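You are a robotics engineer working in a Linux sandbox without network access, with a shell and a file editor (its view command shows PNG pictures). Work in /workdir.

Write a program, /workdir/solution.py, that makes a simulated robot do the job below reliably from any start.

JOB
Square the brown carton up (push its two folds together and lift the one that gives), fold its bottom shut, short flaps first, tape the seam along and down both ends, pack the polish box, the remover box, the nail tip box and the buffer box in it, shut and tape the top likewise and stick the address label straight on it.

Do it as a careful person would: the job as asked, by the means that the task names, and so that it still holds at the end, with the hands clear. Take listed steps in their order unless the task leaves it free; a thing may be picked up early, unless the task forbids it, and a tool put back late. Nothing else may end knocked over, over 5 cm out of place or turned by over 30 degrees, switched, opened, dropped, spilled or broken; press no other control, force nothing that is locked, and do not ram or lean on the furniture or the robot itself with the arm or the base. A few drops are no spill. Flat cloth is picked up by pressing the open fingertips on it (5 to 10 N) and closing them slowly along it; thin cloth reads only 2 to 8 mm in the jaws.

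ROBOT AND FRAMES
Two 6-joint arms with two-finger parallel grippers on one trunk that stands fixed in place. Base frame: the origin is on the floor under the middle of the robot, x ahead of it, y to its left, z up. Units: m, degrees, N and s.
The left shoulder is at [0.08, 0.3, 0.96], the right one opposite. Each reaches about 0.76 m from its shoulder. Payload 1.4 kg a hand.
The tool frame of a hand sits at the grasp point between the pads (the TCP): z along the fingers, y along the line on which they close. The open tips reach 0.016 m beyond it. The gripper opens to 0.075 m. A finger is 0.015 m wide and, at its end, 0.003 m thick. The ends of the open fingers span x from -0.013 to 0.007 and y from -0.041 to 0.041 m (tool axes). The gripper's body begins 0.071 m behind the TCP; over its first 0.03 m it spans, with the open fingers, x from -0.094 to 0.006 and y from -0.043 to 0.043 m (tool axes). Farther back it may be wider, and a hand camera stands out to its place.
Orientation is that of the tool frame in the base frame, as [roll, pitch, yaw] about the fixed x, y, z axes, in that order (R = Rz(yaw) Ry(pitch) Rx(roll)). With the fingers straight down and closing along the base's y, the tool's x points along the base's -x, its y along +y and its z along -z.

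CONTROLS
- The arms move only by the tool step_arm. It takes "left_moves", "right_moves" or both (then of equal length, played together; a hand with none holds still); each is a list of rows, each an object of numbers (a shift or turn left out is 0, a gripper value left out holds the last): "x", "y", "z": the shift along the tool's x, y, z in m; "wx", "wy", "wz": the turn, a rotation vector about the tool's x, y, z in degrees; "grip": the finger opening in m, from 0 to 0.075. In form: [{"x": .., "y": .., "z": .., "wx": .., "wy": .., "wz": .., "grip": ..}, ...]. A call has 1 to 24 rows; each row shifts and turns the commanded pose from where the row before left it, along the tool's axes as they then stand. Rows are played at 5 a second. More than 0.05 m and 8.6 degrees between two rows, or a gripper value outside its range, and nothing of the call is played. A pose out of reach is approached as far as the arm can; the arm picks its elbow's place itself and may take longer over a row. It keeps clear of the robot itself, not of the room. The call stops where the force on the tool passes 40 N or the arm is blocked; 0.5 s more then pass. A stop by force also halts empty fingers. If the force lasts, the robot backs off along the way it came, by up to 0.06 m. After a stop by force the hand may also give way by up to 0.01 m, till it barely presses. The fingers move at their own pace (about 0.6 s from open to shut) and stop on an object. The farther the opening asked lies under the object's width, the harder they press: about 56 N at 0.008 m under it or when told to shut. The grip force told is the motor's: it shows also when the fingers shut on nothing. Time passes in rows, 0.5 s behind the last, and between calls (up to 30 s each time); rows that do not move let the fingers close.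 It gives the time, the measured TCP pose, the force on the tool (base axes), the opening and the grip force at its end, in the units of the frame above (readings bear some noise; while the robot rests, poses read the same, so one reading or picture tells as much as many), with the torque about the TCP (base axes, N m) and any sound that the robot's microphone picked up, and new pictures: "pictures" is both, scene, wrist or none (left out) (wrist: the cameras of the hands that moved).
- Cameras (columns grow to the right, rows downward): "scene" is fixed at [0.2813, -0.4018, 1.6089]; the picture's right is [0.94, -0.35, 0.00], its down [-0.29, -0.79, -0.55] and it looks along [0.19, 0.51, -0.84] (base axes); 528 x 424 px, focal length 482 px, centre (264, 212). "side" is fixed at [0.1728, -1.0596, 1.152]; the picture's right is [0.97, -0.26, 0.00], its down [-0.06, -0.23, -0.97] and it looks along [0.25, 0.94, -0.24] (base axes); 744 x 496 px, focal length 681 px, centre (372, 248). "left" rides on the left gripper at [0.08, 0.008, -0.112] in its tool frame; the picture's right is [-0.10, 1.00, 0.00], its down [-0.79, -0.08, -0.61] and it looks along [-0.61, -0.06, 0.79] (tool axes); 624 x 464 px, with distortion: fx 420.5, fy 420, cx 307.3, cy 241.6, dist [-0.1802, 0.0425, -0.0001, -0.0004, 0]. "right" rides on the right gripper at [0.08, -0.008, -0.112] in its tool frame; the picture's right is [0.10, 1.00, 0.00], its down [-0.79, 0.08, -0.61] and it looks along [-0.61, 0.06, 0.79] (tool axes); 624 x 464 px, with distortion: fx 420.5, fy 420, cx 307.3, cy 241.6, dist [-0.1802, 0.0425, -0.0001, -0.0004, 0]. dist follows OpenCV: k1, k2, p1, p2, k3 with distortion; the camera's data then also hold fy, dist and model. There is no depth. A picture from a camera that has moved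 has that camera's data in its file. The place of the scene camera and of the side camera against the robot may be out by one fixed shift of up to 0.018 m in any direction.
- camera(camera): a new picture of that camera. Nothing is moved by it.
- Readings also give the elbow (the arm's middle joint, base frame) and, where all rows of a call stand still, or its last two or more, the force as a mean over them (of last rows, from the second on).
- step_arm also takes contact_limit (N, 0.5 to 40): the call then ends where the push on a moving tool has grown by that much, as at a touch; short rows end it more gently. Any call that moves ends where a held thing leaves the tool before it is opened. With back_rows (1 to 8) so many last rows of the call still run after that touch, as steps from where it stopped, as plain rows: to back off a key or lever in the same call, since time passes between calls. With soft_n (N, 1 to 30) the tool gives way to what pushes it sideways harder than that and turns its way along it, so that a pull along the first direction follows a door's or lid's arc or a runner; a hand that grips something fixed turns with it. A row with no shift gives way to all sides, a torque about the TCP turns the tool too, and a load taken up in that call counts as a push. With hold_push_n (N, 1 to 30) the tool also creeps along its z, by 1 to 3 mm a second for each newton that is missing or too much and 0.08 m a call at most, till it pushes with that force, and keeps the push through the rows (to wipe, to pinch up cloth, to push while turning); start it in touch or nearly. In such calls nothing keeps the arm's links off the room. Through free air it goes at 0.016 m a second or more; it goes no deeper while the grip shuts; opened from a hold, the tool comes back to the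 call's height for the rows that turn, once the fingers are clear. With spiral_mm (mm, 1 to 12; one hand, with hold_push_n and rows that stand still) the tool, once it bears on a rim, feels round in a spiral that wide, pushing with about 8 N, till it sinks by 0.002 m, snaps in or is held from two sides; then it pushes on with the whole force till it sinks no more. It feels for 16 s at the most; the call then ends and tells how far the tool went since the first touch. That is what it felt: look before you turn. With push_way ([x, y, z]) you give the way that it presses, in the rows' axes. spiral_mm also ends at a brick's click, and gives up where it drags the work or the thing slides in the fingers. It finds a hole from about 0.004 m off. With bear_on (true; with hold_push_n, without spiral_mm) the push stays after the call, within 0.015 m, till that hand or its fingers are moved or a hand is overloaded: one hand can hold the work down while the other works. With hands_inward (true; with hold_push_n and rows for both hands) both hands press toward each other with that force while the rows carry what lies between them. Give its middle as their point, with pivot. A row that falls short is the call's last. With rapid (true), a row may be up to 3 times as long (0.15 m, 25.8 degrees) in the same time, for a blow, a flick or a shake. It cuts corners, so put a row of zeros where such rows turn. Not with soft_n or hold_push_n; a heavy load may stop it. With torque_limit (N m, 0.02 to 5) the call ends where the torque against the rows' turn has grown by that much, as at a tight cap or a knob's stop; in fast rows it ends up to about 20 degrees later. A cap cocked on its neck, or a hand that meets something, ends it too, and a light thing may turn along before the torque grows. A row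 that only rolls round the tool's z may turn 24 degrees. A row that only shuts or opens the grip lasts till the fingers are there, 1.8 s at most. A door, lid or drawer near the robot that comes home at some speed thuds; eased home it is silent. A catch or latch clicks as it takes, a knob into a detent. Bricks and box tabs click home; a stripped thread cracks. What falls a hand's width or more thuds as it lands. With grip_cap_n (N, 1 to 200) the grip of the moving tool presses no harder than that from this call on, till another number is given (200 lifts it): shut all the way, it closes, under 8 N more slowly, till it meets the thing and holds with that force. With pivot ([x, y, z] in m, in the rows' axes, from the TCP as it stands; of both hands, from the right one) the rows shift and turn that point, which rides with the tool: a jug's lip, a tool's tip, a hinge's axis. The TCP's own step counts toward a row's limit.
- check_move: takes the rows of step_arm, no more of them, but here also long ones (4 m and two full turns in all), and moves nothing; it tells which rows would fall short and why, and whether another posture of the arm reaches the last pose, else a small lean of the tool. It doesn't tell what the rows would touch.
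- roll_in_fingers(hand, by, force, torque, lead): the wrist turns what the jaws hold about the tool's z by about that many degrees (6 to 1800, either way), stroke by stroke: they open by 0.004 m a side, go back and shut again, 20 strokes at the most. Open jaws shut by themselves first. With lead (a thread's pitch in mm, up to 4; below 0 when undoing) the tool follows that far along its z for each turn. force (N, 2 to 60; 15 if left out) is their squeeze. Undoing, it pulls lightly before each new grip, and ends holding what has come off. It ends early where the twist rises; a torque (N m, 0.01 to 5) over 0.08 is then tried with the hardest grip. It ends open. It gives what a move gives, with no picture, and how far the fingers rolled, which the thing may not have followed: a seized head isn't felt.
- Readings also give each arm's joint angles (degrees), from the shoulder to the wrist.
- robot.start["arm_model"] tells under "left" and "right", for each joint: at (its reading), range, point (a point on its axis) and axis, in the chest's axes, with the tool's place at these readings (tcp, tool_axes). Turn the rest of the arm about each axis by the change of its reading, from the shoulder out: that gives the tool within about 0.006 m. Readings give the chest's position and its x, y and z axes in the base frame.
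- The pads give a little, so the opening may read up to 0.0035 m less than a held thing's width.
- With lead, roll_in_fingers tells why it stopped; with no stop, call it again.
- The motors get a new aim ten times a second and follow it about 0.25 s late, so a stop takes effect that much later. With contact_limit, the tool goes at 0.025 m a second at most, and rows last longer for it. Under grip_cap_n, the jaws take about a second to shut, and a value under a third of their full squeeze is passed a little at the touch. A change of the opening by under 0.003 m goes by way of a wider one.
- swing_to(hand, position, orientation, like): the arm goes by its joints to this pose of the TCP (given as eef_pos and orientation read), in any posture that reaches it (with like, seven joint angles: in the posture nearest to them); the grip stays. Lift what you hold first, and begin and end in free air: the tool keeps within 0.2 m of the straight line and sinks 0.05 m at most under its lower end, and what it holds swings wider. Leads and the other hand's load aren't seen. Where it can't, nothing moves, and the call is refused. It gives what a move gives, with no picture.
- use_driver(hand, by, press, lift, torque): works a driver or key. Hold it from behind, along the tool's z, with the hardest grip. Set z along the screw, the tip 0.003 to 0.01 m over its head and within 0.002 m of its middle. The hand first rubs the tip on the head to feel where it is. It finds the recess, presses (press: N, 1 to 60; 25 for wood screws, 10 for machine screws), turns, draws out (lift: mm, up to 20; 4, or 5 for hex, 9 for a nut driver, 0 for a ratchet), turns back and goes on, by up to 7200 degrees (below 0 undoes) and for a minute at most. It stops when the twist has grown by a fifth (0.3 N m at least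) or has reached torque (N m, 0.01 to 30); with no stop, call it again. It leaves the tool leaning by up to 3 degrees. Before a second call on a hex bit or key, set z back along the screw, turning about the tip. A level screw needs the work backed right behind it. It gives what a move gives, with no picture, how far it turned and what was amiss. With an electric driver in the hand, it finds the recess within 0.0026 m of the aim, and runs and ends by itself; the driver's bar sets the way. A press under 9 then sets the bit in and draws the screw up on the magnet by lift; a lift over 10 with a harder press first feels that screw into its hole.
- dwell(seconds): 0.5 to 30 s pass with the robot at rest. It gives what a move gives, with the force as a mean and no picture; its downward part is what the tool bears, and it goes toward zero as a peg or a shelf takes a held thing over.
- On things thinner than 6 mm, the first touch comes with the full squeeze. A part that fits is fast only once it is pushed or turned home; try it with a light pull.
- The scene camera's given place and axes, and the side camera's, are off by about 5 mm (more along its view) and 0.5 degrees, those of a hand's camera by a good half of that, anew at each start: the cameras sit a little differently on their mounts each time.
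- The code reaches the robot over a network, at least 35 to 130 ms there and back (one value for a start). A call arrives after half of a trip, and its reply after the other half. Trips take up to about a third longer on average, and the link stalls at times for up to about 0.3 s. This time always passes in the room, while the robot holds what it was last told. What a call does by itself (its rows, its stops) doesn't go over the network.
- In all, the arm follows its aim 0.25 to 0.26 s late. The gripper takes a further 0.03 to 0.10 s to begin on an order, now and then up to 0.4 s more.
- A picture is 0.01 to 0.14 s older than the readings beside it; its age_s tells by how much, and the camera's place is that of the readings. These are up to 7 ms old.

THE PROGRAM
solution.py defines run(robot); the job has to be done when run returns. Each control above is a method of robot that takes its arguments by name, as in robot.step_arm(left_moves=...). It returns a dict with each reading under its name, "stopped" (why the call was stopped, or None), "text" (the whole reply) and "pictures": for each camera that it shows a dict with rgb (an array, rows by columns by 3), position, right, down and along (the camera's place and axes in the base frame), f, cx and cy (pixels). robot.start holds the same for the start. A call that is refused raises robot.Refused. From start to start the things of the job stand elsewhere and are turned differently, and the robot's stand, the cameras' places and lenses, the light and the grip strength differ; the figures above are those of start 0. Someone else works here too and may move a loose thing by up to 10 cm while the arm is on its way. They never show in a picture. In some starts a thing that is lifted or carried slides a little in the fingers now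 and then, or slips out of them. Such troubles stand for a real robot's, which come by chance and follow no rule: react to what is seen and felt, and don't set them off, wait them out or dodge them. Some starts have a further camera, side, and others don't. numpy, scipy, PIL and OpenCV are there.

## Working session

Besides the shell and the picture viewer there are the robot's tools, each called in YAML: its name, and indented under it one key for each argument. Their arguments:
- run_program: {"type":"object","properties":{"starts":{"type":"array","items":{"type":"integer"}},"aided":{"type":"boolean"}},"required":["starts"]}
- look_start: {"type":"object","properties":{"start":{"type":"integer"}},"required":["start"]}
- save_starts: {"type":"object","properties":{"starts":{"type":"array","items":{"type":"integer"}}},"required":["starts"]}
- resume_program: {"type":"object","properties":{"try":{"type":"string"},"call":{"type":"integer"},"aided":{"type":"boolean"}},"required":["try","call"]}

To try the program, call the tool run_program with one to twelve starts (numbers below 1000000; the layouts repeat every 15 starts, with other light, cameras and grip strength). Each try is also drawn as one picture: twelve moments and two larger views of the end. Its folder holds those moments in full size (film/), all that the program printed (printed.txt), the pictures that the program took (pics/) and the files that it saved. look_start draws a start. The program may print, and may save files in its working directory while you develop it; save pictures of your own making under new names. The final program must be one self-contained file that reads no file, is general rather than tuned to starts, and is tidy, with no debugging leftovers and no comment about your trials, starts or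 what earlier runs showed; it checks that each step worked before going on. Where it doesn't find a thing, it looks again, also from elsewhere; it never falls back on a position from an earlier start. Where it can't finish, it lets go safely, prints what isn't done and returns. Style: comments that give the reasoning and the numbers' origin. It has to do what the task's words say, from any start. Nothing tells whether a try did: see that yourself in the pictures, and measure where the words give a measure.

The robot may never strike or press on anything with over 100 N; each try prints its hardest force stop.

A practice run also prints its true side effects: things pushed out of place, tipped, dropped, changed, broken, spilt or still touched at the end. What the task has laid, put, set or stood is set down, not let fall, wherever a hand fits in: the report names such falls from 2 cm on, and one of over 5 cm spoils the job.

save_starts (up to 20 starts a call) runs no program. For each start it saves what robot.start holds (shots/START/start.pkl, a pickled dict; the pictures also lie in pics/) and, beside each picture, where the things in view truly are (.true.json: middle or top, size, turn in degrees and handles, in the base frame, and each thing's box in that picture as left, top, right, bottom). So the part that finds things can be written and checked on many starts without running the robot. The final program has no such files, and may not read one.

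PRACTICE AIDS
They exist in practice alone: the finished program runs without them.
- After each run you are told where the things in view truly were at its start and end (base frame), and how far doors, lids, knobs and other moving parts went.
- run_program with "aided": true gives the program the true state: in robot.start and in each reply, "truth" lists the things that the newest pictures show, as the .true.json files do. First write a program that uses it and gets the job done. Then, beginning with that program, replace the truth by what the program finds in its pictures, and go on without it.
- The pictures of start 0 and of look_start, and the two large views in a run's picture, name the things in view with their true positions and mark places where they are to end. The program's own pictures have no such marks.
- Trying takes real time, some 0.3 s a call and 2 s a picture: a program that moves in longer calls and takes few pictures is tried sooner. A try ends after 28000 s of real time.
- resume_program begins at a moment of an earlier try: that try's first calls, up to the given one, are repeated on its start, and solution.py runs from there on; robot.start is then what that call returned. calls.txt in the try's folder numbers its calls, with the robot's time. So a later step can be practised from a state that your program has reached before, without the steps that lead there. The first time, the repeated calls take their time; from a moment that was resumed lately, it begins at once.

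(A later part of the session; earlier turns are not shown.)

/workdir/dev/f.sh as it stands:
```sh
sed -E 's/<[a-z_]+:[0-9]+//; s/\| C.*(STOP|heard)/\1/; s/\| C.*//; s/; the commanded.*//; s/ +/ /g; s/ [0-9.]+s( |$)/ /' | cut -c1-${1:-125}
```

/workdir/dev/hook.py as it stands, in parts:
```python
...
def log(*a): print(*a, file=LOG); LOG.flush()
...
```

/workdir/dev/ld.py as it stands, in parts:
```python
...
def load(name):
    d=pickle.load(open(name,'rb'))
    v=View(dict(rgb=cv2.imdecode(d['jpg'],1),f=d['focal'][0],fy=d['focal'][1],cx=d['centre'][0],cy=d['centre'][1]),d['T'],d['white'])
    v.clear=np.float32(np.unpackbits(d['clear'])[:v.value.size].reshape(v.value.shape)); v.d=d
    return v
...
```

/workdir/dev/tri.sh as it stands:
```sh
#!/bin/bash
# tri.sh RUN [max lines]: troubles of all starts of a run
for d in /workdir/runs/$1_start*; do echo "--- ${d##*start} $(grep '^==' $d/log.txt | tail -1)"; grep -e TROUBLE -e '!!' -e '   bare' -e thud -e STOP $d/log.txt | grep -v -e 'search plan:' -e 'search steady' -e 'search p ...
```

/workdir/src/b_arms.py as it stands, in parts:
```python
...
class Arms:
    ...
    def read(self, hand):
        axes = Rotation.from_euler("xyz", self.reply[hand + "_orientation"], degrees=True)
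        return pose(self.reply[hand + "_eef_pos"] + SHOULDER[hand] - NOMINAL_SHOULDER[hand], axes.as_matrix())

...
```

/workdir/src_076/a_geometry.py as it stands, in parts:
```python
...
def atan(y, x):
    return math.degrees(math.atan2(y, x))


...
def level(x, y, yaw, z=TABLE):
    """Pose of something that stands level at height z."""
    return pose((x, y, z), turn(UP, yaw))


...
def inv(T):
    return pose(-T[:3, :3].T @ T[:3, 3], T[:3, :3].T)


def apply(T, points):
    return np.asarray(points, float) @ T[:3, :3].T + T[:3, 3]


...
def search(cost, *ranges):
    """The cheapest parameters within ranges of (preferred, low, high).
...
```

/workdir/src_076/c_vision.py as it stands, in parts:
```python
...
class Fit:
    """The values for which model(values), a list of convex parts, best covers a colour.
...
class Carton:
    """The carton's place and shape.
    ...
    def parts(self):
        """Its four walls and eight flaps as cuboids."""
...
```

```bash
cd /workdir && cat src/h_pack.py; dev/tri.sh 076 14 | grep -v "bare\|search" | head -60
```

```text
    # ----- packing

    def pick(self, hand, name, behind, dips, leans):
        """Take a box across its width, so far behind its middle; gives the hand's pose in the box's frame."""
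        arms, width = self.arms, BOXES[name][1][1]

        def gripping(heading, dip, lean):
            box, hold = self.places[name], box_hold(name, behind, dip)
            end = level(0, 0, 180 * (cos(heading - yaw_of(box)) < 0), 0)  # its two ends look alike
            return box @ end @ tip_pose(apply(hold, TIP), turn(X, lean) @ hold[:3, :3])

        def plan():
            blocks = Blocks(sum((parts for thing, parts in self.things.items() if thing not in (name, "green board")),
                                self.carton.parts()))

            def way(*how):
                T = gripping(*how)
                return [{hand: shifted(T @ pose(-0.03 * UP), 0.04 * UP)}, {hand: T}]

            def cost(*how):
                return self.strain(way(*how), blocks, None, 0.075)

            how = min((search(cost, (end, end, end), dips, leans) for end in yaw_of(self.places[name]) + vec(0, 180)),
                      key=lambda how: cost(*how) + abs(how[2]) / 20)
            if cost(*how) > 6:
                raise Trouble(f"the hand can't get at the {name}")
            return way(*how)[0], *how

        how = self.close_in(name, plan, lambda *where: self.find_box(name, *where, hand), {hand: 0.075})
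        T = gripping(*how)
        arms.move({hand: shifted(T, 0.03 * UP)}, {hand: T}, rest=1)
        if not 0.016 < arms.shut(hand, force=22) < width + 0.008:
            arms.move(grip={hand: 0.075}, rest=3)
            raise Trouble(f"the {name} is not between the fingers")
        hold = box_hold(name, behind, how[1])
        arms.load[hand] = apply(inv(hold), box_shape(name)), 0.6, inv(hold)[:3, 3]
        self.taken_from[hand] = T
        del self.things[name]
        arms.move({hand: shifted(T, 0.05 * UP)}, speed=0.1)
        return hold

    def set_down(self, hand, name, hold, way):
        """Bring the held box along a way of its poses, and let go of it at the last."""
        arms, stances = self.arms, [{hand: box @ hold} for box in way]
        self.travel(stances[0])
        arms.move(*stances[1:], speed=0.05, rest=2)
        self.expect(stances[-1], 0.02, f"the {name} does not go down to its place")
        del arms.load[hand]
        if arms.opening(hand) < 0.01:
            raise Trouble(f"the {name} slipped out of the fingers")
        arms.move(grip={hand: arms.opening(hand) + 0.015}, rest=3)
        arms.move(*stances[-2::-1], speed=0.08)
        self.places[name] = way[-1]
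        self.things[name] = [apply(way[-1], box_shape(name))]

    def hand_over(self, name):
        """The left hand sets a box down beside the carton, where the right one can take it from above."""
        hold = self.pick("left", name, 0.0, (70, 35, 95), (0, -20, 20))
        blocks = Blocks(sum(self.things.values(), self.carton.parts()))
        height = BOXES[name][1][2]

        def cost(*place):
            box = level(*place, TABLE + height / 2)
            corners = apply(box, box_shape(name))
            return (lack(corners[:, 0].min() - self.edge, 0.03) + lack(blocks.gap(balls_of(corners)), 0.025)
                    + sum(self.strain([{hand: shifted(box @ T, lift * UP)} for lift in (0, 0.07)], blocks, None, 0.075)
                          for hand, T in (("left", hold), ("right", box_hold(name, 0.022, 95)))))

        x, y, _ = apply(self.carton.spot, (0, END + 0.09, 0))
        box = level(*search(cost, (x, x - 0.12, x + 0.1), (y, y - 0.05, y + 0.08), (-10, -60, 40)), TABLE + height / 2)
        self.set_down("left", name, hold, [shifted(box, 0.05 * UP), box])

    def room_for_boxes(self, carton):
        """The gap between the carton and the nearest box that is still to be packed."""
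        return Blocks(carton.parts()).gap(balls_of(np.vstack([self.things[name][0] for name in BOXES if name in self.things])))

    def move_to_pack(self):
        """Set the carton before the right arm, which has to reach into it from straight above."""
        blocks, (x, y, _) = self.blocks(), self.work_spot()

        def cost(*place):
            carton = self.carton.at(level(*place))
            stances = [{"right": box @ box_hold(name, 0.022, 95)} for name in list(BOXES)[:2] for box in way_in(carton, name)[::3]]
            return (self.crowding(carton) + 2 * lack(self.room_for_boxes(carton), 0.06)
                    + self.strain(stances + [by_short_flaps(carton, 50)], blocks))

        x = max(self.edge + 0.115, 0.35)
        self.carry_by_short_flaps(level(*search(cost, (x, x - 0.03, x + 0.06), (min(y - 0.14, -0.2), y - 0.25, y), (0, -15, 15))))
        self.arms.move(grip=both(0.03), rest=2)
        self.arms.move({hand: shifted(self.arms.at(hand), 0.05 * UP) for hand in SIDE})

    def is_inside(self, name):
        """Look into the carton for a box, leaving out what the walls and flaps hide."""
        box = way_in(self.carton, name)[-1]
        views = self.look_at(box[:3, 3], {"right": yaw_of(self.carton.spot)}, 108, 0.36, 28) + self.eyes.views("scene")
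        self.fit_carton(views, flaps=4, shift=0.01)
        for view in views:
            for side in range(4):
                if apply(inv(self.carton.wall(side)[0]), view.T[:3, 3])[0] > 0:
                    view.hide(self.carton.parts()[3 * side:3 * side + 2], 0.004)
        # In the brown shade only a part of it keeps its colour.
        windows = [(view.draw([apply(box, box_shape(name))]) * view.clear, view.colour(BOXES[name][0])[0]) for view in views]
        return sum((window * has).sum() for window, has in windows) > 0.08 * sum(window.sum() for window, _ in windows)

    def put_in(self, name):
        if np.linalg.norm((self.places[name][:3, 3] - SHOULDER["right"])[:2]) > 0.44:
            self.park("right")
            self.hand_over(name)
        self.park("left")
        hold = self.pick("right", name, 0.022, (95, 95, 95), (0, 0, 0))
        self.approach(lambda: ({"right": way_in(self.carton, name)[0] @ hold},))
        self.set_down("right", name, hold, way_in(self.carton, name))

    def pack(self):
        self.move_to_pack()
        for name in BOXES:
            for _ in range(5):
                self.see_carton(flaps=6)
                try:
                    self.put_in(name)
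                    break
                except Trouble:
                    self.back_off()
                self.lower_loads()
                if self.is_inside(name):
                    break
                self.find_box(name, self.places[name][:3, 3], 0.4, self.eyes.views(*self.eyes.fixed))
                if self.room_for_boxes(self.carton) < 0.04:
                    self.move_to_pack()
            else:
                raise Trouble(f"the {name} is not in the carton")
            self.things.pop(name, None)
        self.see_carton(flaps=6)
--- 15 == clear_hands (call 695)
TROUBLE open_folds:1411 the fold did not give
TROUBLE take_gun:1703 the gun does not swivel between the fingers
--- 16 == clear_hands (call 737)
TROUBLE plan:1942 the hand can't get at the nail tip box
--- 17 == job.tape_seam( ) (call 485)
TROUBLE pinch:1500 a flap is not between the fingers
TROUBLE choose:815 the hands can't get at the work
TROUBLE choose:815 the hands can't get at the work
TROUBLE pick:1950 the nail tip box is not between the fingers
--- 18 == clear_hands (call 586)
--- 19 == clear_hands (call 570)
TROUBLE pick:1950 the remover box is not between the fingers
--- 20 == clear_hands (call 538)
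--- 21 == clear_hands (call 574)
#262 t535 follow:841 L[.385 .036 .847] e[12 74 37] F[-1 0 0] w24 STOP 8 (left hand): the held thing left the tool
TROUBLE follow:841 8 (left hand): the held thing left the tool
--- 22 == tape_seam (call 129)
#140 t311 take_gun:1694 R[.599 -.519 .986] e[-2 0 -12] F[-1 1 1] w22 G(-7 -1 19 a-62) STOP 10 (right hand): the arm was blocked
#141 t313 take_gun:1695 R[.599 -.519 .986] e[0 0 0] F[0 0 0] w22 G(-7 -2 19 a-62) STOP 4 (right hand): the arm was blocked
#143 t315 take_gun:1700 R[.595 -.518 1.003] e[0 -2 -49] F[0 1 -5] w22 G(-10 -2 20 a-62) STOP 6 (right hand): the arm was blocked
TROUBLE take_gun:1700 6 (right hand): the arm was blocked
#144 t317 back_off:880 L[.463 -.051 .938] e[0 -2 3] F[0 0 2] w64 R[.593 -.517 .995] e[-2 0 -33] F[-1 0 -1] w22 STOP 4 (right hand)
#145 t320 back_off:884 L[.469 -.005 .998] e[0 2 -2] F[0 1 0] w64 R[.589 -.516 1.001] e[-2 0 -49] F[-1 0 0] w22 STOP 8 (right hand)
TROUBLE back_off:884 8 (right hand): the arm was blocked
--- 23 == clear_hands (call 634)
--- 25 == clear_hands (call 571)
--- 27 == shut_flaps (call 84)
TROUBLE pinch:1500 a flap is not between the fingers
TROUBLE choose:815 the hands can't get at the work
TROUBLE choose:815 the hands can't get at the work
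TROUBLE choose:815 the hands can't get at the work
TROUBLE shut_flaps:1638 the flaps do not fold shut
--- 29 == clear_hands (call 573)
TROUBLE pick:1950 the buffer box is not between the fingers
```

```bash
cd /workdir && for s in 17 19 29; do echo "--- $s"; grep -B9 -A2 "box is not between" runs/076_start$s/log.txt | dev/f.sh 150 | grep -v search; done; echo --- 16; grep -B12 -A3 "can't get at the nail" runs/076_start16/log.txt | dev/f.sh 150
```

```text
--- 17
 fit75 fit_carton:938 card m0.96 0.469 -0.193 -1.3 -1.8 3.9 2.9 4.1 true C[ 0.469 -0.195 0.79 ] y-1 p-90 r0 w89 lB90 rB90 bT-2 fT1 lT1 rT-1
#370 t813 follow:841 R[.365 -.35 1.107] e[-1 2 -1] F[0 1 -1] w75 
#371 t817 follow:841 L[.491 .39 .823] e[0 5 2] F[0 0 0] w75 
 fit76 seek:1071 purple m1.00 0.502 0.385 2.4 true ([0.504, 0.384, 0.757], -178.0)
#373 t820 pick:1947 L[.503 .386 .755] e[1 1 2] F[0 0 0] w75 
#374 t824 pick:1948 L[.503 .386 .754] e[2 1 1] F[0 0 0] w0 
#375 t826 pick:1949 L[.503 .387 .754] e[2 1 1] F[1 0 1] w75 
TROUBLE pick:1950 the nail tip box is not between the fingers
#376 t828 back_off:880 L[.505 .387 .754] e[2 1 1] F[0 0 0] w75 R[.365 -.349 1.108] e[-1 2 0] F[0 -1 1] w75 
#377 t830 back_off:884 L[.488 .385 .834] e[1 2 -2] F[0 -1 -1] w75 R[.334 -.34 1.184] e[-1 4 0] F[0 0 -1] w75 
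--- 19
#279 t580 follow:841 R[.354 -.35 1.111] e[0 0 0] F[0 0 0] w75 
#280 t586 follow:841 L[.485 .2 .882] e[2 2 0] F[-3 1 -1] w75 
#281 t589 follow:841 L[.507 .34 .838] e[3 0 1] F[1 0 0] w75 
 fit69 seek:1071 teal m1.00 0.503 0.344 -78.4 true ([0.505, 0.347, 0.765], -77.0)
#283 t591 pick:1947 L[.508 .344 .77 ] e[5 1 2] F[0 0 0] w75 
#284 t597 pick:1948 L[.508 .345 .77 ] e[5 1 1] F[-1 0 0] w0 
#285 t599 pick:1949 L[.508 .345 .769] e[5 1 0] F[-1 0 -1] w75 
TROUBLE pick:1950 the remover box is not between the fingers
#286 t600 back_off:880 L[.513 .346 .77 ] e[5 1 1] F[-1 0 1] w75 R[.355 -.35 1.111] e[0 0 0] F[0 0 -1] w75 
#287 t602 back_off:884 L[.519 .329 .851] e[4 2 -1] F[0 1 -1] w75 R[.326 -.344 1.187] e[2 1 0] F[0 -1 -1] w75 
--- 29
 fit83 fit_carton:938 card m0.84 0.414 -0.170 1.3 -3.9 3.7 3.8 -0.5 true C[ 0.411 -0.172 0.79 ] y-1 p-90 r-0 w90 lB90 rB90 bT-1 fT-0 lT-0 rT-1
#356 t717 follow:841 R[.356 -.351 1.108] e[3 -1 -1] F[1 0 1] w75 
#357 t722 follow:841 L[.566 .289 .826] e[0 2 0] F[-1 0 0] w75 
 fit84 seek:1071 yellow m1.00 0.577 0.282 -16.0 true ([0.579, 0.282, 0.759], -16.0)
#359 t724 pick:1947 L[.577 .284 .758] e[1 2 0] F[-1 0 0] w75 
#360 t729 pick:1948 L[.577 .285 .757] e[0 2 -1] F[-1 1 0] w0 
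#361 t730 pick:1949 L[.577 .284 .757] e[0 2 -1] F[0 -1 0] w74 
TROUBLE pick:1950 the buffer box is not between the fingers
#362 t732 back_off:880 L[.577 .285 .757] e[0 1 0] F[0 0 0] w74 R[.359 -.353 1.108] e[3 -1 0] F[-1 1 -1] w75 
#363 t734 back_off:884 L[.56 .292 .835] e[1 2 -3] F[-1 0 -1] w74 R[.333 -.35 1.184] e[4 -2 0] F[0 0 0] w75 
--- 16
 search hand_over:1986 0.424 -0.0266 -8.3 cost 0.73 
#326 t728 follow:841 L[.426 -.028 .797] e[2 0 -1] F[-1 0 0] w47 
#327 t731 set_down:1962 L[.426 -.027 .748] e[2 0 1] F[0 -1 6] w47 
#328 t733 set_down:1967 L[.426 -.027 .749] e[2 0 1] F[0 -1 -1] w62 
#329 t734 set_down:1968 L[.426 -.027 .792] e[2 -1 -5] F[1 0 0] w62 
#330 t739 follow:841 L[.367 .359 1.106] e[2 2 -1] F[1 0 1] w62 
 search plan:1939 -8.3 95 0 cost 0.37 
 search plan:1939 172 95 0 cost 11.80 !! 
#331 t744 follow:841 R[.404 -.026 .816] e[-1 -3 -1] F[-1 0 0] w75 
 fit76 seek:1071 purple m1.00 0.500 -0.032 -8.8 true ([0.5, -0.031, 0.751], 172.0)
 search plan:1939 -8.83 95 0 cost 42.18 !! 
 search plan:1939 171 95 0 cost 20.37 !! 
TROUBLE plan:1942 the hand can't get at the nail tip box
#333 t747 back_off:880 L[.368 .359 1.104] e[0 0 -2] F[1 0 0] w74 R[.404 -.028 .814] e[0 -2 -2] F[2 1 -1] w75 
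#334 t749 back_off:884 L[.339 .352 1.177] e[2 -1 -2] F[0 1 -2] w74 R[.407 -.031 .895] e[1 -1 -3] F[-2 -1 0] w75 
 search look_at:904 -3.29 87 -0.205 0.349 cost 0.92 
```

```bash
cd /workdir && cat src/i_label.py; grep -c slide_to runs/076_start*/log.txt
```

```text
    # ----- labelling

    def plan_taking(self):
        """The hand, heading, roll and dip with which the label is best taken."""
        blocks, feeder = self.blocks("feeder"), Blocks(self.things["feeder"])

        def cost(how):
            hand, heading, _, dip = how  # best held level, by its end, and by the hand on its side of the bench
            return (self.strain(drawing_off(self.places["label"], *how), blocks, feeder, 0.03)
                    + (dip / 30) ** 2 + (heading / 80) ** 2 + 0.7 * (hand == "right"))

        # The fingers' sloping edges must not point into the feeder.
        return min(((hand, heading, roll, dip) for hand in SIDE for roll in (90, -90)
                    for heading in np.linspace(roll / 2, -roll, 19) for dip in range(0, 31, 5)), key=cost)

    def plan_labelling(self, hand, heading, roll, dip):
        """For a label that is taken so: the carton's best spot, and the label's yaw on it."""
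        blocks, (x, y, yaw), plans = self.blocks(), self.carton.values[:3], []
        taking = np.vstack([balls for stance in drawing_off(self.places["label"], hand, heading, roll, dip)
                            for balls in self.shape(hand, posture(hand, stance[hand]), 0.03)])
        for turned in (-90, 0, 90, 180):
            def cost(x, y, yaw, *ways):
                carton = self.carton.at(level(x, y, yaw))
                (place, stance), solid = offering(carton, hand, heading, roll, turned), Blocks(carton.parts())
                stances = [stance | dabbing(OTHER[hand], place, *pin_point(heading), *ways[:2]),
                           {hand: stance[hand] @ pose(-0.04 * UP)}, on_ends(carton.spot, (30, 30, *ways[2:]))]
                return self.crowding(carton) + self.strain(stances, blocks, solid, 0.02) + lack(solid.gap(taking), 0.025)

            easiest = wrap(-60 * SIDE[hand] - turned - heading)  # the hand then points across the bench
            if abs(easiest - yaw) < 95:
                best = search(cost, (x, x - 0.08, x + 0.12), (y, y - 0.2, y + 0.08),
                              (np.clip(yaw, easiest - 25, easiest + 25), easiest - 45, easiest + 45),
                              (70, -10, 140), (50, 35, 100), (70, 25, 100), (70, 25, 100))
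                crosswise = 4 * abs(cos(turned))  # the leaflet shows it lengthwise
                plans += [(cost(*best) + crosswise + 0.3, *best[:3], turned), (cost(x, y, yaw, *best[3:]) + crosswise, x, y, yaw, turned)]
        _, *spot, turned = min(plans)
        return level(*spot), turned

    def slide_to(self, spot):
        """Slide and turn the shut carton between the fingers."""
        def plan():
            first, last = (self.choose(lambda *how: [on_ends(each, how), on_ends(each, how, out=0.02)],
                                       (30, 20, 60), (30, 20, 60), (70, 25, 100), (70, 25, 100))
                           for each in (self.carton.spot, spot))
            return on_ends(self.carton.spot, first, out=0.02, up=0.05), first, last

        first, last = self.approach(plan, both(0.0))
        start, self.carton = self.carton.spot, self.carton.at(spot)
        self.arms.move(on_ends(start, first, out=0.012), on_ends(start, first),
                       *[on_ends(blend(start, spot, share), first + share * (last - first), 6) for share in np.linspace(0, 1, 8)],
                       on_ends(spot, last), on_ends(spot, last, out=0.02), speed=0.04)
        self.see_carton()

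    def see_label(self):
        """The label on its feeder, from two sides and from ever farther off."""
        label = self.places["label"]
        for aside, away in ((25, 0.28), (10, 0.34), (40, 0.4)):
            views = [self.look_at(label[:3, 3], {"left": bearing("left", label[:3, 3]) + s * aside}, 100, away, 26)[0]
                     for s in (-1, 1)]
            if self.find_label(label, views):
                return self.park("left")
        raise Trouble("the label was not found")

    def take_label(self):
        """Pinch the end that sticks out of the feeder, from its front or its side, and draw the label off.

        The carton is first set to suit that hold. Gives the arguments of offering.
        """
        arms = self.arms
        for _ in range(4):
            self.park(*SIDE)
            self.see_label()
            hand, heading, roll, _ = how = self.plan_taking()
            spot, turned = self.plan_labelling(*how)
            for _ in range(3):
                if distance(spot, self.carton.spot) > 0.012 or abs(twist(spot, self.carton.spot)[2]) > 5:
                    self.slide_to(spot)
            before, at, drawn = drawing_off(self.places["label"], *how)
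            self.park(OTHER[hand])
            self.travel(before, {hand: 0.03})
            found, match = self.refine(self.eyes.views("scene"), "white", [LABEL], self.places["label"])
            if match < 0.4 or distance(found, self.places["label"]) < 0.02:
                break
        arms.move(at, speed=0.04, rest=1)
        arms.shut(hand)
        arms.move(drawn, speed=0.03)
        arms.load[hand] = apply(inv(label_hold(heading, 0, roll)), LABEL), 0.0, TIP
        self.taken_from |= at
        return hand, heading, roll, turned

    def label_off(self, hand, place, above=0.0):
        """The label's pose in the frame of its place, as a hand sees it together with the carton; None if it isn't there.

        Held above the carton, it droops by an unknown angle.
        """
        view, = self.look_at(place[:3, 3], {hand: bearing(hand, place[:3, 3])}, 105, 0.3, 26)
        on_rim, droop = inv(self.carton.rim) @ place, 12 * bool(above)

        def label(x):
            return [apply(level(*x[:3], place[2, 3] + above) @ pose(axes=spin((*x[3:], 0))), LABEL)]

        clear = view.clear
        view.clear = clear * view.draw(self.carton.parts())  # the table beside it is white too
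        fit = Fit([view], "white", label, [*place[:2, 3], yaw_of(place), 0, 0], (0.02, 0.02, 15, droop, droop))
        view.clear = clear
        view.hide(label(fit.values), 0.004)
        self.see_carton([view], shift=0.01)
        return inv(self.carton.rim @ on_rim) @ level(*fit.values[:3], place[2, 3]) if fit.match > 0.4 else None

    def line_up(self, hand, *how):
        """Hold the label just over its place and correct the hand until the label is seen to lie straight.

        Gives the stance that lays its far edge down, or None if the fingers are empty.
        """
        error = pose()

        def offered(off):
            place, stance = offering(self.carton, hand, *how, off)
            return {hand: place @ inv(error) @ inv(place) @ stance[hand]}

        self.travel(offered(0.04))
        for _ in range(5):
            self.arms.move(offered(0.014), speed=0.04, rest=2)
            place = offering(self.carton, hand, *how)[0]
            off = self.label_off(OTHER[hand], place, 0.019)
            if off is None:
                return None
            if distance(place, offering(self.carton, hand, *how)[0]) < 0.005:  # else it is the carton that has moved
                error = error @ off
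                if abs(yaw_of(off)) < 1 and distance(off, pose()) < 0.005:
                    break
        return offered(0.0)

    def stick_label(self):
        """One hand pins the label down while the other draws out from under it, then presses it on."""
        arms = self.arms
        for _ in range(3):
            hand, heading, *_ = how = self.take_label()
            down = self.line_up(*how)
            if down:
                break
            del arms.load[hand]
        else:
            raise Trouble("the label is not in the fingers")
        other, place, point = OTHER[hand], offering(self.carton, *how)[0], pin_point(heading)
        way = self.choose(lambda *way: [down | dabbing(other, place, *point, *way)], (70, -10, 140), (50, 35, 100), opening=0.02)

        def dab(x, y, force=0.0, off=0.0):
            return dabbing(other, place, x, y, *way, force, off)

        self.travel(dab(*point, off=0.035), {other: 0.02})  # a little apart, so that the label can't swivel
        arms.move(down, speed=0.02, rest=2)
        arms.move(dab(*point, off=0.002), dab(*point, 2), speed=0.03, rest=1)
        arms.move(grip={hand: 0.006}, rest=3)
        arms.move(dab(*point, 5), rest=1)
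        arms.move({hand: down[hand] @ pose(-0.04 * UP)}, speed=0.02)
        del arms.load[hand]
        self.park(hand)
        for x, y in ((0, 0), (-0.032, -0.008), (-0.032, 0.008), (0.032, 0.008), (0.032, -0.008)):
            arms.move({other: shifted(arms.at(other), 0.012 * UP)}, dab(x, y, off=0.012), dab(x, y), dab(x, y, 10),
                      speed=0.04, rest=2)
        arms.move({other: shifted(arms.at(other), 0.04 * UP)})
        off = self.label_off(other, place)
        if off is None or abs(yaw_of(off)) > 5:
            raise Trouble("the label is not seen straight on the carton")

runs/076_start15/log.txt:2
runs/076_start16/log.txt:2
runs/076_start17/log.txt:0
runs/076_start18/log.txt:7
runs/076_start19/log.txt:2
runs/076_start20/log.txt:1
runs/076_start21/log.txt:2
runs/076_start22/log.txt:0
runs/076_start23/log.txt:5
runs/076_start25/log.txt:4
runs/076_start27/log.txt:0
runs/076_start29/log.txt:2
```

```bash
cd /workdir && cat dev/ld.py; sed -n '1,175p' src/c_vision.py
```

```text
"""offline: load src and saved views"""
import glob,pickle,sys
exec("".join(open(f).read() for f in sorted(glob.glob('/workdir/src/*.py'))))
np.set_printoptions(precision=3, suppress=True, linewidth=200)
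def load(name):
    d=pickle.load(open(name,'rb'))
    v=View(dict(rgb=cv2.imdecode(d['jpg'],1),f=d['focal'][0],fy=d['focal'][1],cx=d['centre'][0],cy=d['centre'][1]),d['T'],d['white'])
    v.clear=np.float32(np.unpackbits(d['clear'])[:v.value.size].reshape(v.value.shape)); v.d=d
    return v
def show(views,colour,out='/workdir/v/a.png',parts=(),h=424):
    ims=[]
    for v in views:
        im=v.rgb[...,::-1].copy(); im[v.clear<.5,0]=120
        if colour: cv2.drawContours(im,cv2.findContours(np.uint8(v.colour(colour)[0]>.5),1,1)[0],-1,(0,255,0),1)
        for part in parts: cv2.polylines(im,[cv2.convexHull(np.int32(v.pixels(part)*16))],True,(0,0,255),1,cv2.LINE_AA,4)
        ims.append(cv2.resize(im,(im.shape[1]*h//im.shape[0],h),interpolation=cv2.INTER_AREA))
    cv2.imwrite(out,np.hstack(ims))


# ---------------------------------------------------------------------------------------------
# Seeing. Things are told by colour and placed by fitting a model's outline to that colour.
# ---------------------------------------------------------------------------------------------

# Hue, its half range, and the saturations between which a pixel comes to count, once white is white.
COLOURS = {"pink": (-12, 21, 0.1, 0.22), "red": (4, 13, 0.25, 0.55), "yellow": (54, 9, 0.35, 0.55),
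           "green": (134, 28, 0.08, 0.2), "teal": (181, 15, 0.3, 0.55), "purple": (270, 26, 0.12, 0.34),
           "card": (36, 10, 0.14, 0.34), "tape": (33, 7, 0.45, 0.6)}
EYE = vec(0.08, 0.0, -0.112)  # a hand's camera in its tool frame


def ramp(value, start, end):
    return np.clip((value - start) / (end - start), 0, 1)


def white_in(rgb):
    """The colour of the bright, nearly grey pixels: table and walls."""
    pixels = cv2.blur(rgb, (5, 5)).reshape(-1, 3)[::5].astype(float)
    pale = pixels[(pixels.max(axis=1) < 250) & (pixels.min(axis=1) > 0.6 * pixels.max(axis=1))]
    return np.median(pale[pale.sum(axis=1) >= np.percentile(pale.sum(axis=1), 70)], axis=0)


class View:
    """An undistorted picture, its camera's pose T, and which of its pixels the robot leaves clear."""

    def __init__(self, picture, T, white):
        self.T = T
        self.focal = vec(picture["f"], picture.get("fy", picture["f"]))
        self.centre = vec(picture["cx"], picture["cy"])
        lens = np.vstack([np.column_stack([np.diag(self.focal), self.centre]), UP])
        self.rgb = cv2.undistort(np.asarray(picture["rgb"]), lens, vec(*picture.get("dist", [0] * 5)))
        even = cv2.GaussianBlur(np.float32(self.rgb / white), (0, 0), 0.8)
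        self.hue, self.saturation, self.value = cv2.split(cv2.cvtColor(even, cv2.COLOR_RGB2HSV))
        self.clear = np.ones_like(self.value)

    def pixels(self, points):
        local = apply(inv(self.T), points)
        return local[..., :2] / np.maximum(local[..., 2:], 0.005) * self.focal + self.centre

    def sample(self, image, points):
        """The image's values at a grid of points; 0 outside the picture."""
        return cv2.remap(image, np.float32(self.pixels(points)), None, cv2.INTER_LINEAR)

    def draw(self, parts, corner=(0, 0), zoom=1.0, size=None):
        """The silhouette of convex parts, in the whole picture or in a zoomed window on it."""
        canvas = np.zeros(size[::-1] if size else self.value.shape, np.uint8)
        for part in parts:
            outline = np.int32(np.round((self.pixels(part) - corner) * zoom * 16))
            cv2.fillConvexPoly(canvas, cv2.convexHull(outline), 1, cv2.LINE_8, 4)
        return np.float32(canvas)

    def hide(self, parts, margin):
        """Leave out the pixels that show these parts, or anything within a margin of them."""
        rim = drum(0, 0, 1, 0, 0)[::4] @ self.T[:3, :3].T
        self.clear *= 1 - self.draw([(part[:, None] + room * rim).reshape(-1, 3)
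                                     for part, room in zip(parts, np.broadcast_to(margin, len(parts)))
                                     if apply(inv(self.T), part)[:, 2].max() > 0.02])

    def tint(self, name):
        hue, spread, faint, full = COLOURS[name]
        return ramp(np.abs(wrap(self.hue - hue)), spread + 2, spread - 2) * ramp(self.saturation, faint, full) * (self.value > 0.1)

    def patch(self, has):
        """The convex hull of the largest cluster of pixels."""
        solid = cv2.morphologyEx(np.uint8(has * self.clear > 0.5), cv2.MORPH_OPEN, np.ones((2, 2)))
        _, clusters = cv2.connectedComponents(cv2.dilate(solid, np.ones((9, 9))))
        points = cv2.findNonZero(solid * (clusters == np.bincount(clusters.ravel(), solid.ravel()).argmax()))
        return 0 * has if points is None else cv2.fillConvexPoly(0 * has, cv2.convexHull(points), 1)

    def colour(self, name):
        """For each pixel, how much it has a colour, and how much it counts."""
        if name == "white":  # the label, whose print is closed over
            paper = ramp(self.value, 0.45, 0.7) * ramp(self.saturation, 0.24, 0.16)
            return self.filled(paper * self.clear), self.clear
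        if name == "green":  # the board, with all that stands on it
            return self.patch(sum(self.tint(each) for each in (name, *(box[0] for box in BOXES.values())))), self.clear
        has = self.tint(name)
        if name not in ("card", "tape"):
            return (has if name == "red" else self.filled(has)), self.clear
        # Shaded card grows yellower as it grows richer; tape and the gun's board stay redder.
        cardlike = ramp(self.hue - 16 * self.saturation, 23.5, 25.5)
        if name == "tape":
            return has * (1 - cardlike), self.clear
        taped = has * (1 - cardlike) * (self.saturation > 0.55)
        dark = (self.value < 0.33) & (cv2.blur(has * cardlike, (9, 9)) < 0.8)  # may well be in front of it
        return has * cardlike, self.clear * (1 - cv2.dilate(np.uint8(dark), np.ones((3, 3)))) * (1 - taped)

    @staticmethod
    def filled(has):
        """The same patches without the holes that print leaves in them."""
        solid = cv2.morphologyEx(np.uint8(has > 0.5), cv2.MORPH_CLOSE, np.ones((5, 5)))
        outlines = cv2.findContours(solid, cv2.RETR_EXTERNAL, cv2.CHAIN_APPROX_SIMPLE)[0]
        return np.maximum(has, cv2.erode(cv2.drawContours(solid, outlines, -1, 1, -1), np.ones((3, 3))))


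def locate(views, colour, size, near, reach, yaws):
    """The level rectangle of a size that best shows a colour within reach of a point, or None."""
    colours = [view.colour(colour) for view in views]
    cell = max(min(size) / 12, reach / 70)
    steps = np.arange(-reach - max(size), reach + max(size), cell)
    grid = np.stack([*np.meshgrid(steps, steps), np.zeros((len(steps),) * 2)], axis=2)
    best, most = None, 0.25  # what is seen to match must outweigh what doesn't by this share
    for yaw in yaws:
        points = apply(level(near[0], near[1], yaw, near[2]), grid)
        votes = sum(view.sample((2 * has - 1) * counts, points) for view, (has, counts) in zip(views, colours))
        voters = sum(view.sample(counts, points) for view, (_, counts) in zip(views, colours))
        score = cv2.blur(votes / np.maximum(voters, 1), (round(size[0] / cell), round(size[1] / cell)))
        score = cv2.GaussianBlur(score, (0, 0), 1) * (np.linalg.norm(grid, axis=2) < reach)
        if score.max() > most:
            x, y, z = points.reshape(-1, 3)[score.argmax()]
            best, most = level(x, y, yaw, z), score.max()
    return best


def fingertip_in(views, expected):
    """The direction in which a hand's camera sees the top of its dark, shut fingers, over a changing ground."""
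    view = views[-1]
    left, top = np.int32(view.pixels(expected)) - 35
    patch = np.median([each.value[top:top + 70, left:left + 70] for each in views], axis=0)
    dark = cv2.connectedComponents(np.uint8(patch < (np.median(patch[0]) + patch.min()) / 2))[1]
    rows, columns = np.nonzero(dark == dark[-1, patch[-1].argmin()])
    return (vec(left + columns[rows < rows.min() + 3].mean(), top + rows.min() - 0.5) - view.centre) / view.focal


class Window:
    """The part of a view round a model, scaled so that the model is about 220 pixels across."""

    def __init__(self, view, colour, parts):
        pixels = np.clip(view.pixels(np.vstack(parts)), 0, view.value.shape[::-1])
        extent = np.ptp(pixels, axis=0)
        self.view, self.zoom = view, min(220 / max(extent.max(), 1), 3.0)
        self.corner = pixels.min(axis=0) - 50 / self.zoom
        self.size = tuple(int(n) // 12 * 12 for n in extent * self.zoom + 110)
        cut = self.zoom * np.column_stack([np.eye(2), -self.corner])
        self.has, self.counts = (cv2.warpAffine(image, cut, self.size) for image in view.colour(colour))

    def draw(self, parts):
        return self.view.draw(parts, self.corner, self.zoom, self.size)

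    def misfit(self, parts, blur):
        """The blurred difference, weighted so that 30 pixels of outline are one measurement."""
        shrink = blur // 2
        small = cv2.resize(self.counts * (self.draw(parts) - self.has), None,
                           fx=1 / shrink, fy=1 / shrink, interpolation=cv2.INTER_AREA)
        return cv2.GaussianBlur(small, (0, 0), blur / shrink).ravel() * shrink / math.sqrt(4 * blur)


class Fit:
    """The values for which model(values), a list of convex parts, best covers a colour.

    Gauss-Newton on silhouettes from blurred to sharp; spread is how far each value may be from its
    guess. match is 1 where the colour ends just at the outline and 0 where it has nothing to do with it.
    """

    def __init__(self, views, colour, model, guess, spread):
        guess = np.asarray(guess, float)
        free = np.diag(np.asarray(spread, float))[np.asarray(spread) > 0]
        x = np.zeros(len(free))
        for blur in (24, 12, 6, 4, 2):
            if blur > 6:
                windows = [Window(view, colour, model(guess + x @ free)) for view in views]
            for _ in range(3):
                values = guess + x @ free
                parts = model(values)
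                size = np.ptp(np.vstack(parts), axis=0).max()
                slopes = []
                for way in free:  # differences over a step that moves the model by about half the blur
                    moved = 100 * np.abs(np.vstack(model(values + way / 100)) - np.vstack(parts)).max()
                    step = (blur + 2) * size / 500 / moved
                    ahead, behind = model(values + step * way), model(values - step * way)
                    slopes.append(np.concatenate([window.misfit(ahead, blur) - window.misfit(behind, blur)
                                                  for window in windows]) / (2 * step))
                slopes = np.array(slopes)
```

```bash
cd /workdir && cat > dev/x17.py <<'E'
exec(open('/workdir/dev/ld.py').read())
res=[]
for d in sorted(glob.glob('/workdir/runs/076_start*')):
    prev=None
    for l in open(d+'/log.txt'):
        m=re.search(r'fit(\d+) fit_carton:\d+<lay_tape:(\d+) card m([\d.]+) (\S+) (\S+) (\S+) .*true C\[ *(\S+) +(\S+) +\S+ *\] y(\S+)',l)
        if not m: continue
        n,ln,ma,x,y,w,tx,ty,tw=map(float,m.groups())
        if prev and ln>prev and n<110:
            f=pickle.load(open(d+'/fit%03d.pkl'%n,'rb')); vs=[load(d+'/'+v) for v in f['views']]
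            K=vs[0].d['K']; tw=atan(-K[0,1],K[1,1]); row=[]
            def err(val):
                c=Carton(*val); e=apply(inv(level(*K[:2,3],tw)),apply(c.rim,(0,.07,0)))-(0,.07,0); return [1000*e[0],1000*e[1]]
            sp=np.array(f['spread'],float); sp0=sp.copy(); sp0[2]=0
            row+=err(f['guess'])+err(f['values'])
            for views,s in ((vs,sp0),(vs[1:],sp),(vs[1:],sp0)):
                row+=err(Fit(views,'card',lambda v:Carton(*v).parts(),f['guess'],s).values)
            res.append(row); print(d[-2:],np.int32(np.round(row)))
        prev=ln
print(np.sqrt(np.mean(np.square(res),0)),np.abs(res).max(0))
E
python3 dev/x17.py
```

```text
15 [ 2 -1  0  1 -1  1 -2  1 -2  1]
16 [ 1 -5 -1  0 -2  0 -2 -2 -2 -2]
16 [ 0 -3 -2 -2 -1 -2 -2 -1 -1 -1]
16 [-1 -2 -2 -2 -1 -2 -2 -2 -2 -1]
17 [3 1 7 3 4 4 1 2 0 2]
17 [ 1  2 10 -2  3 -1  0  0  0  0]
17 [ 0  2 10 -1  3  0 -2  0 -1  0]
18 [ 5 -5  0  0 -2  0 -2  0 -3 -1]
18 [ 2 -3  0 -3 -1 -3 -1 -2 -1 -2]
19 [ 5 -3  2  1  1  1  0  0  1  1]
19 [ 2  0  9 -1  0 -1  0  3  0  4]
20 [10 -4 10  0  3 -1  4  0  2  0]
20 [ 0 -3  0 -3 -1 -3 -2 -4 -1 -4]
21 [ 9 -3  2  1  5  1  1  1  4  2]
21 [ 3 -4  0 -3  2 -3  0 -4  2 -4]
23 [ 6 -3  4  1  2  0  6  0  2  1]
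25 [ 4 -2  1  1  1  1 -1  3 -1  2]
25 [1 2 3 0 2 0 0 1 0 1]
29 [ 5 -2  3  4  5  3  2  3  3  2]
29 [0 0 2 2 4 2 1 2 3 2]
[4.104 2.777 4.929 1.935 2.617 1.775 2.23  1.953 1.93  1.994] [ 9.997  5.001 10.407  3.935  4.706  3.538  6.346  3.819  3.963  3.872]
```

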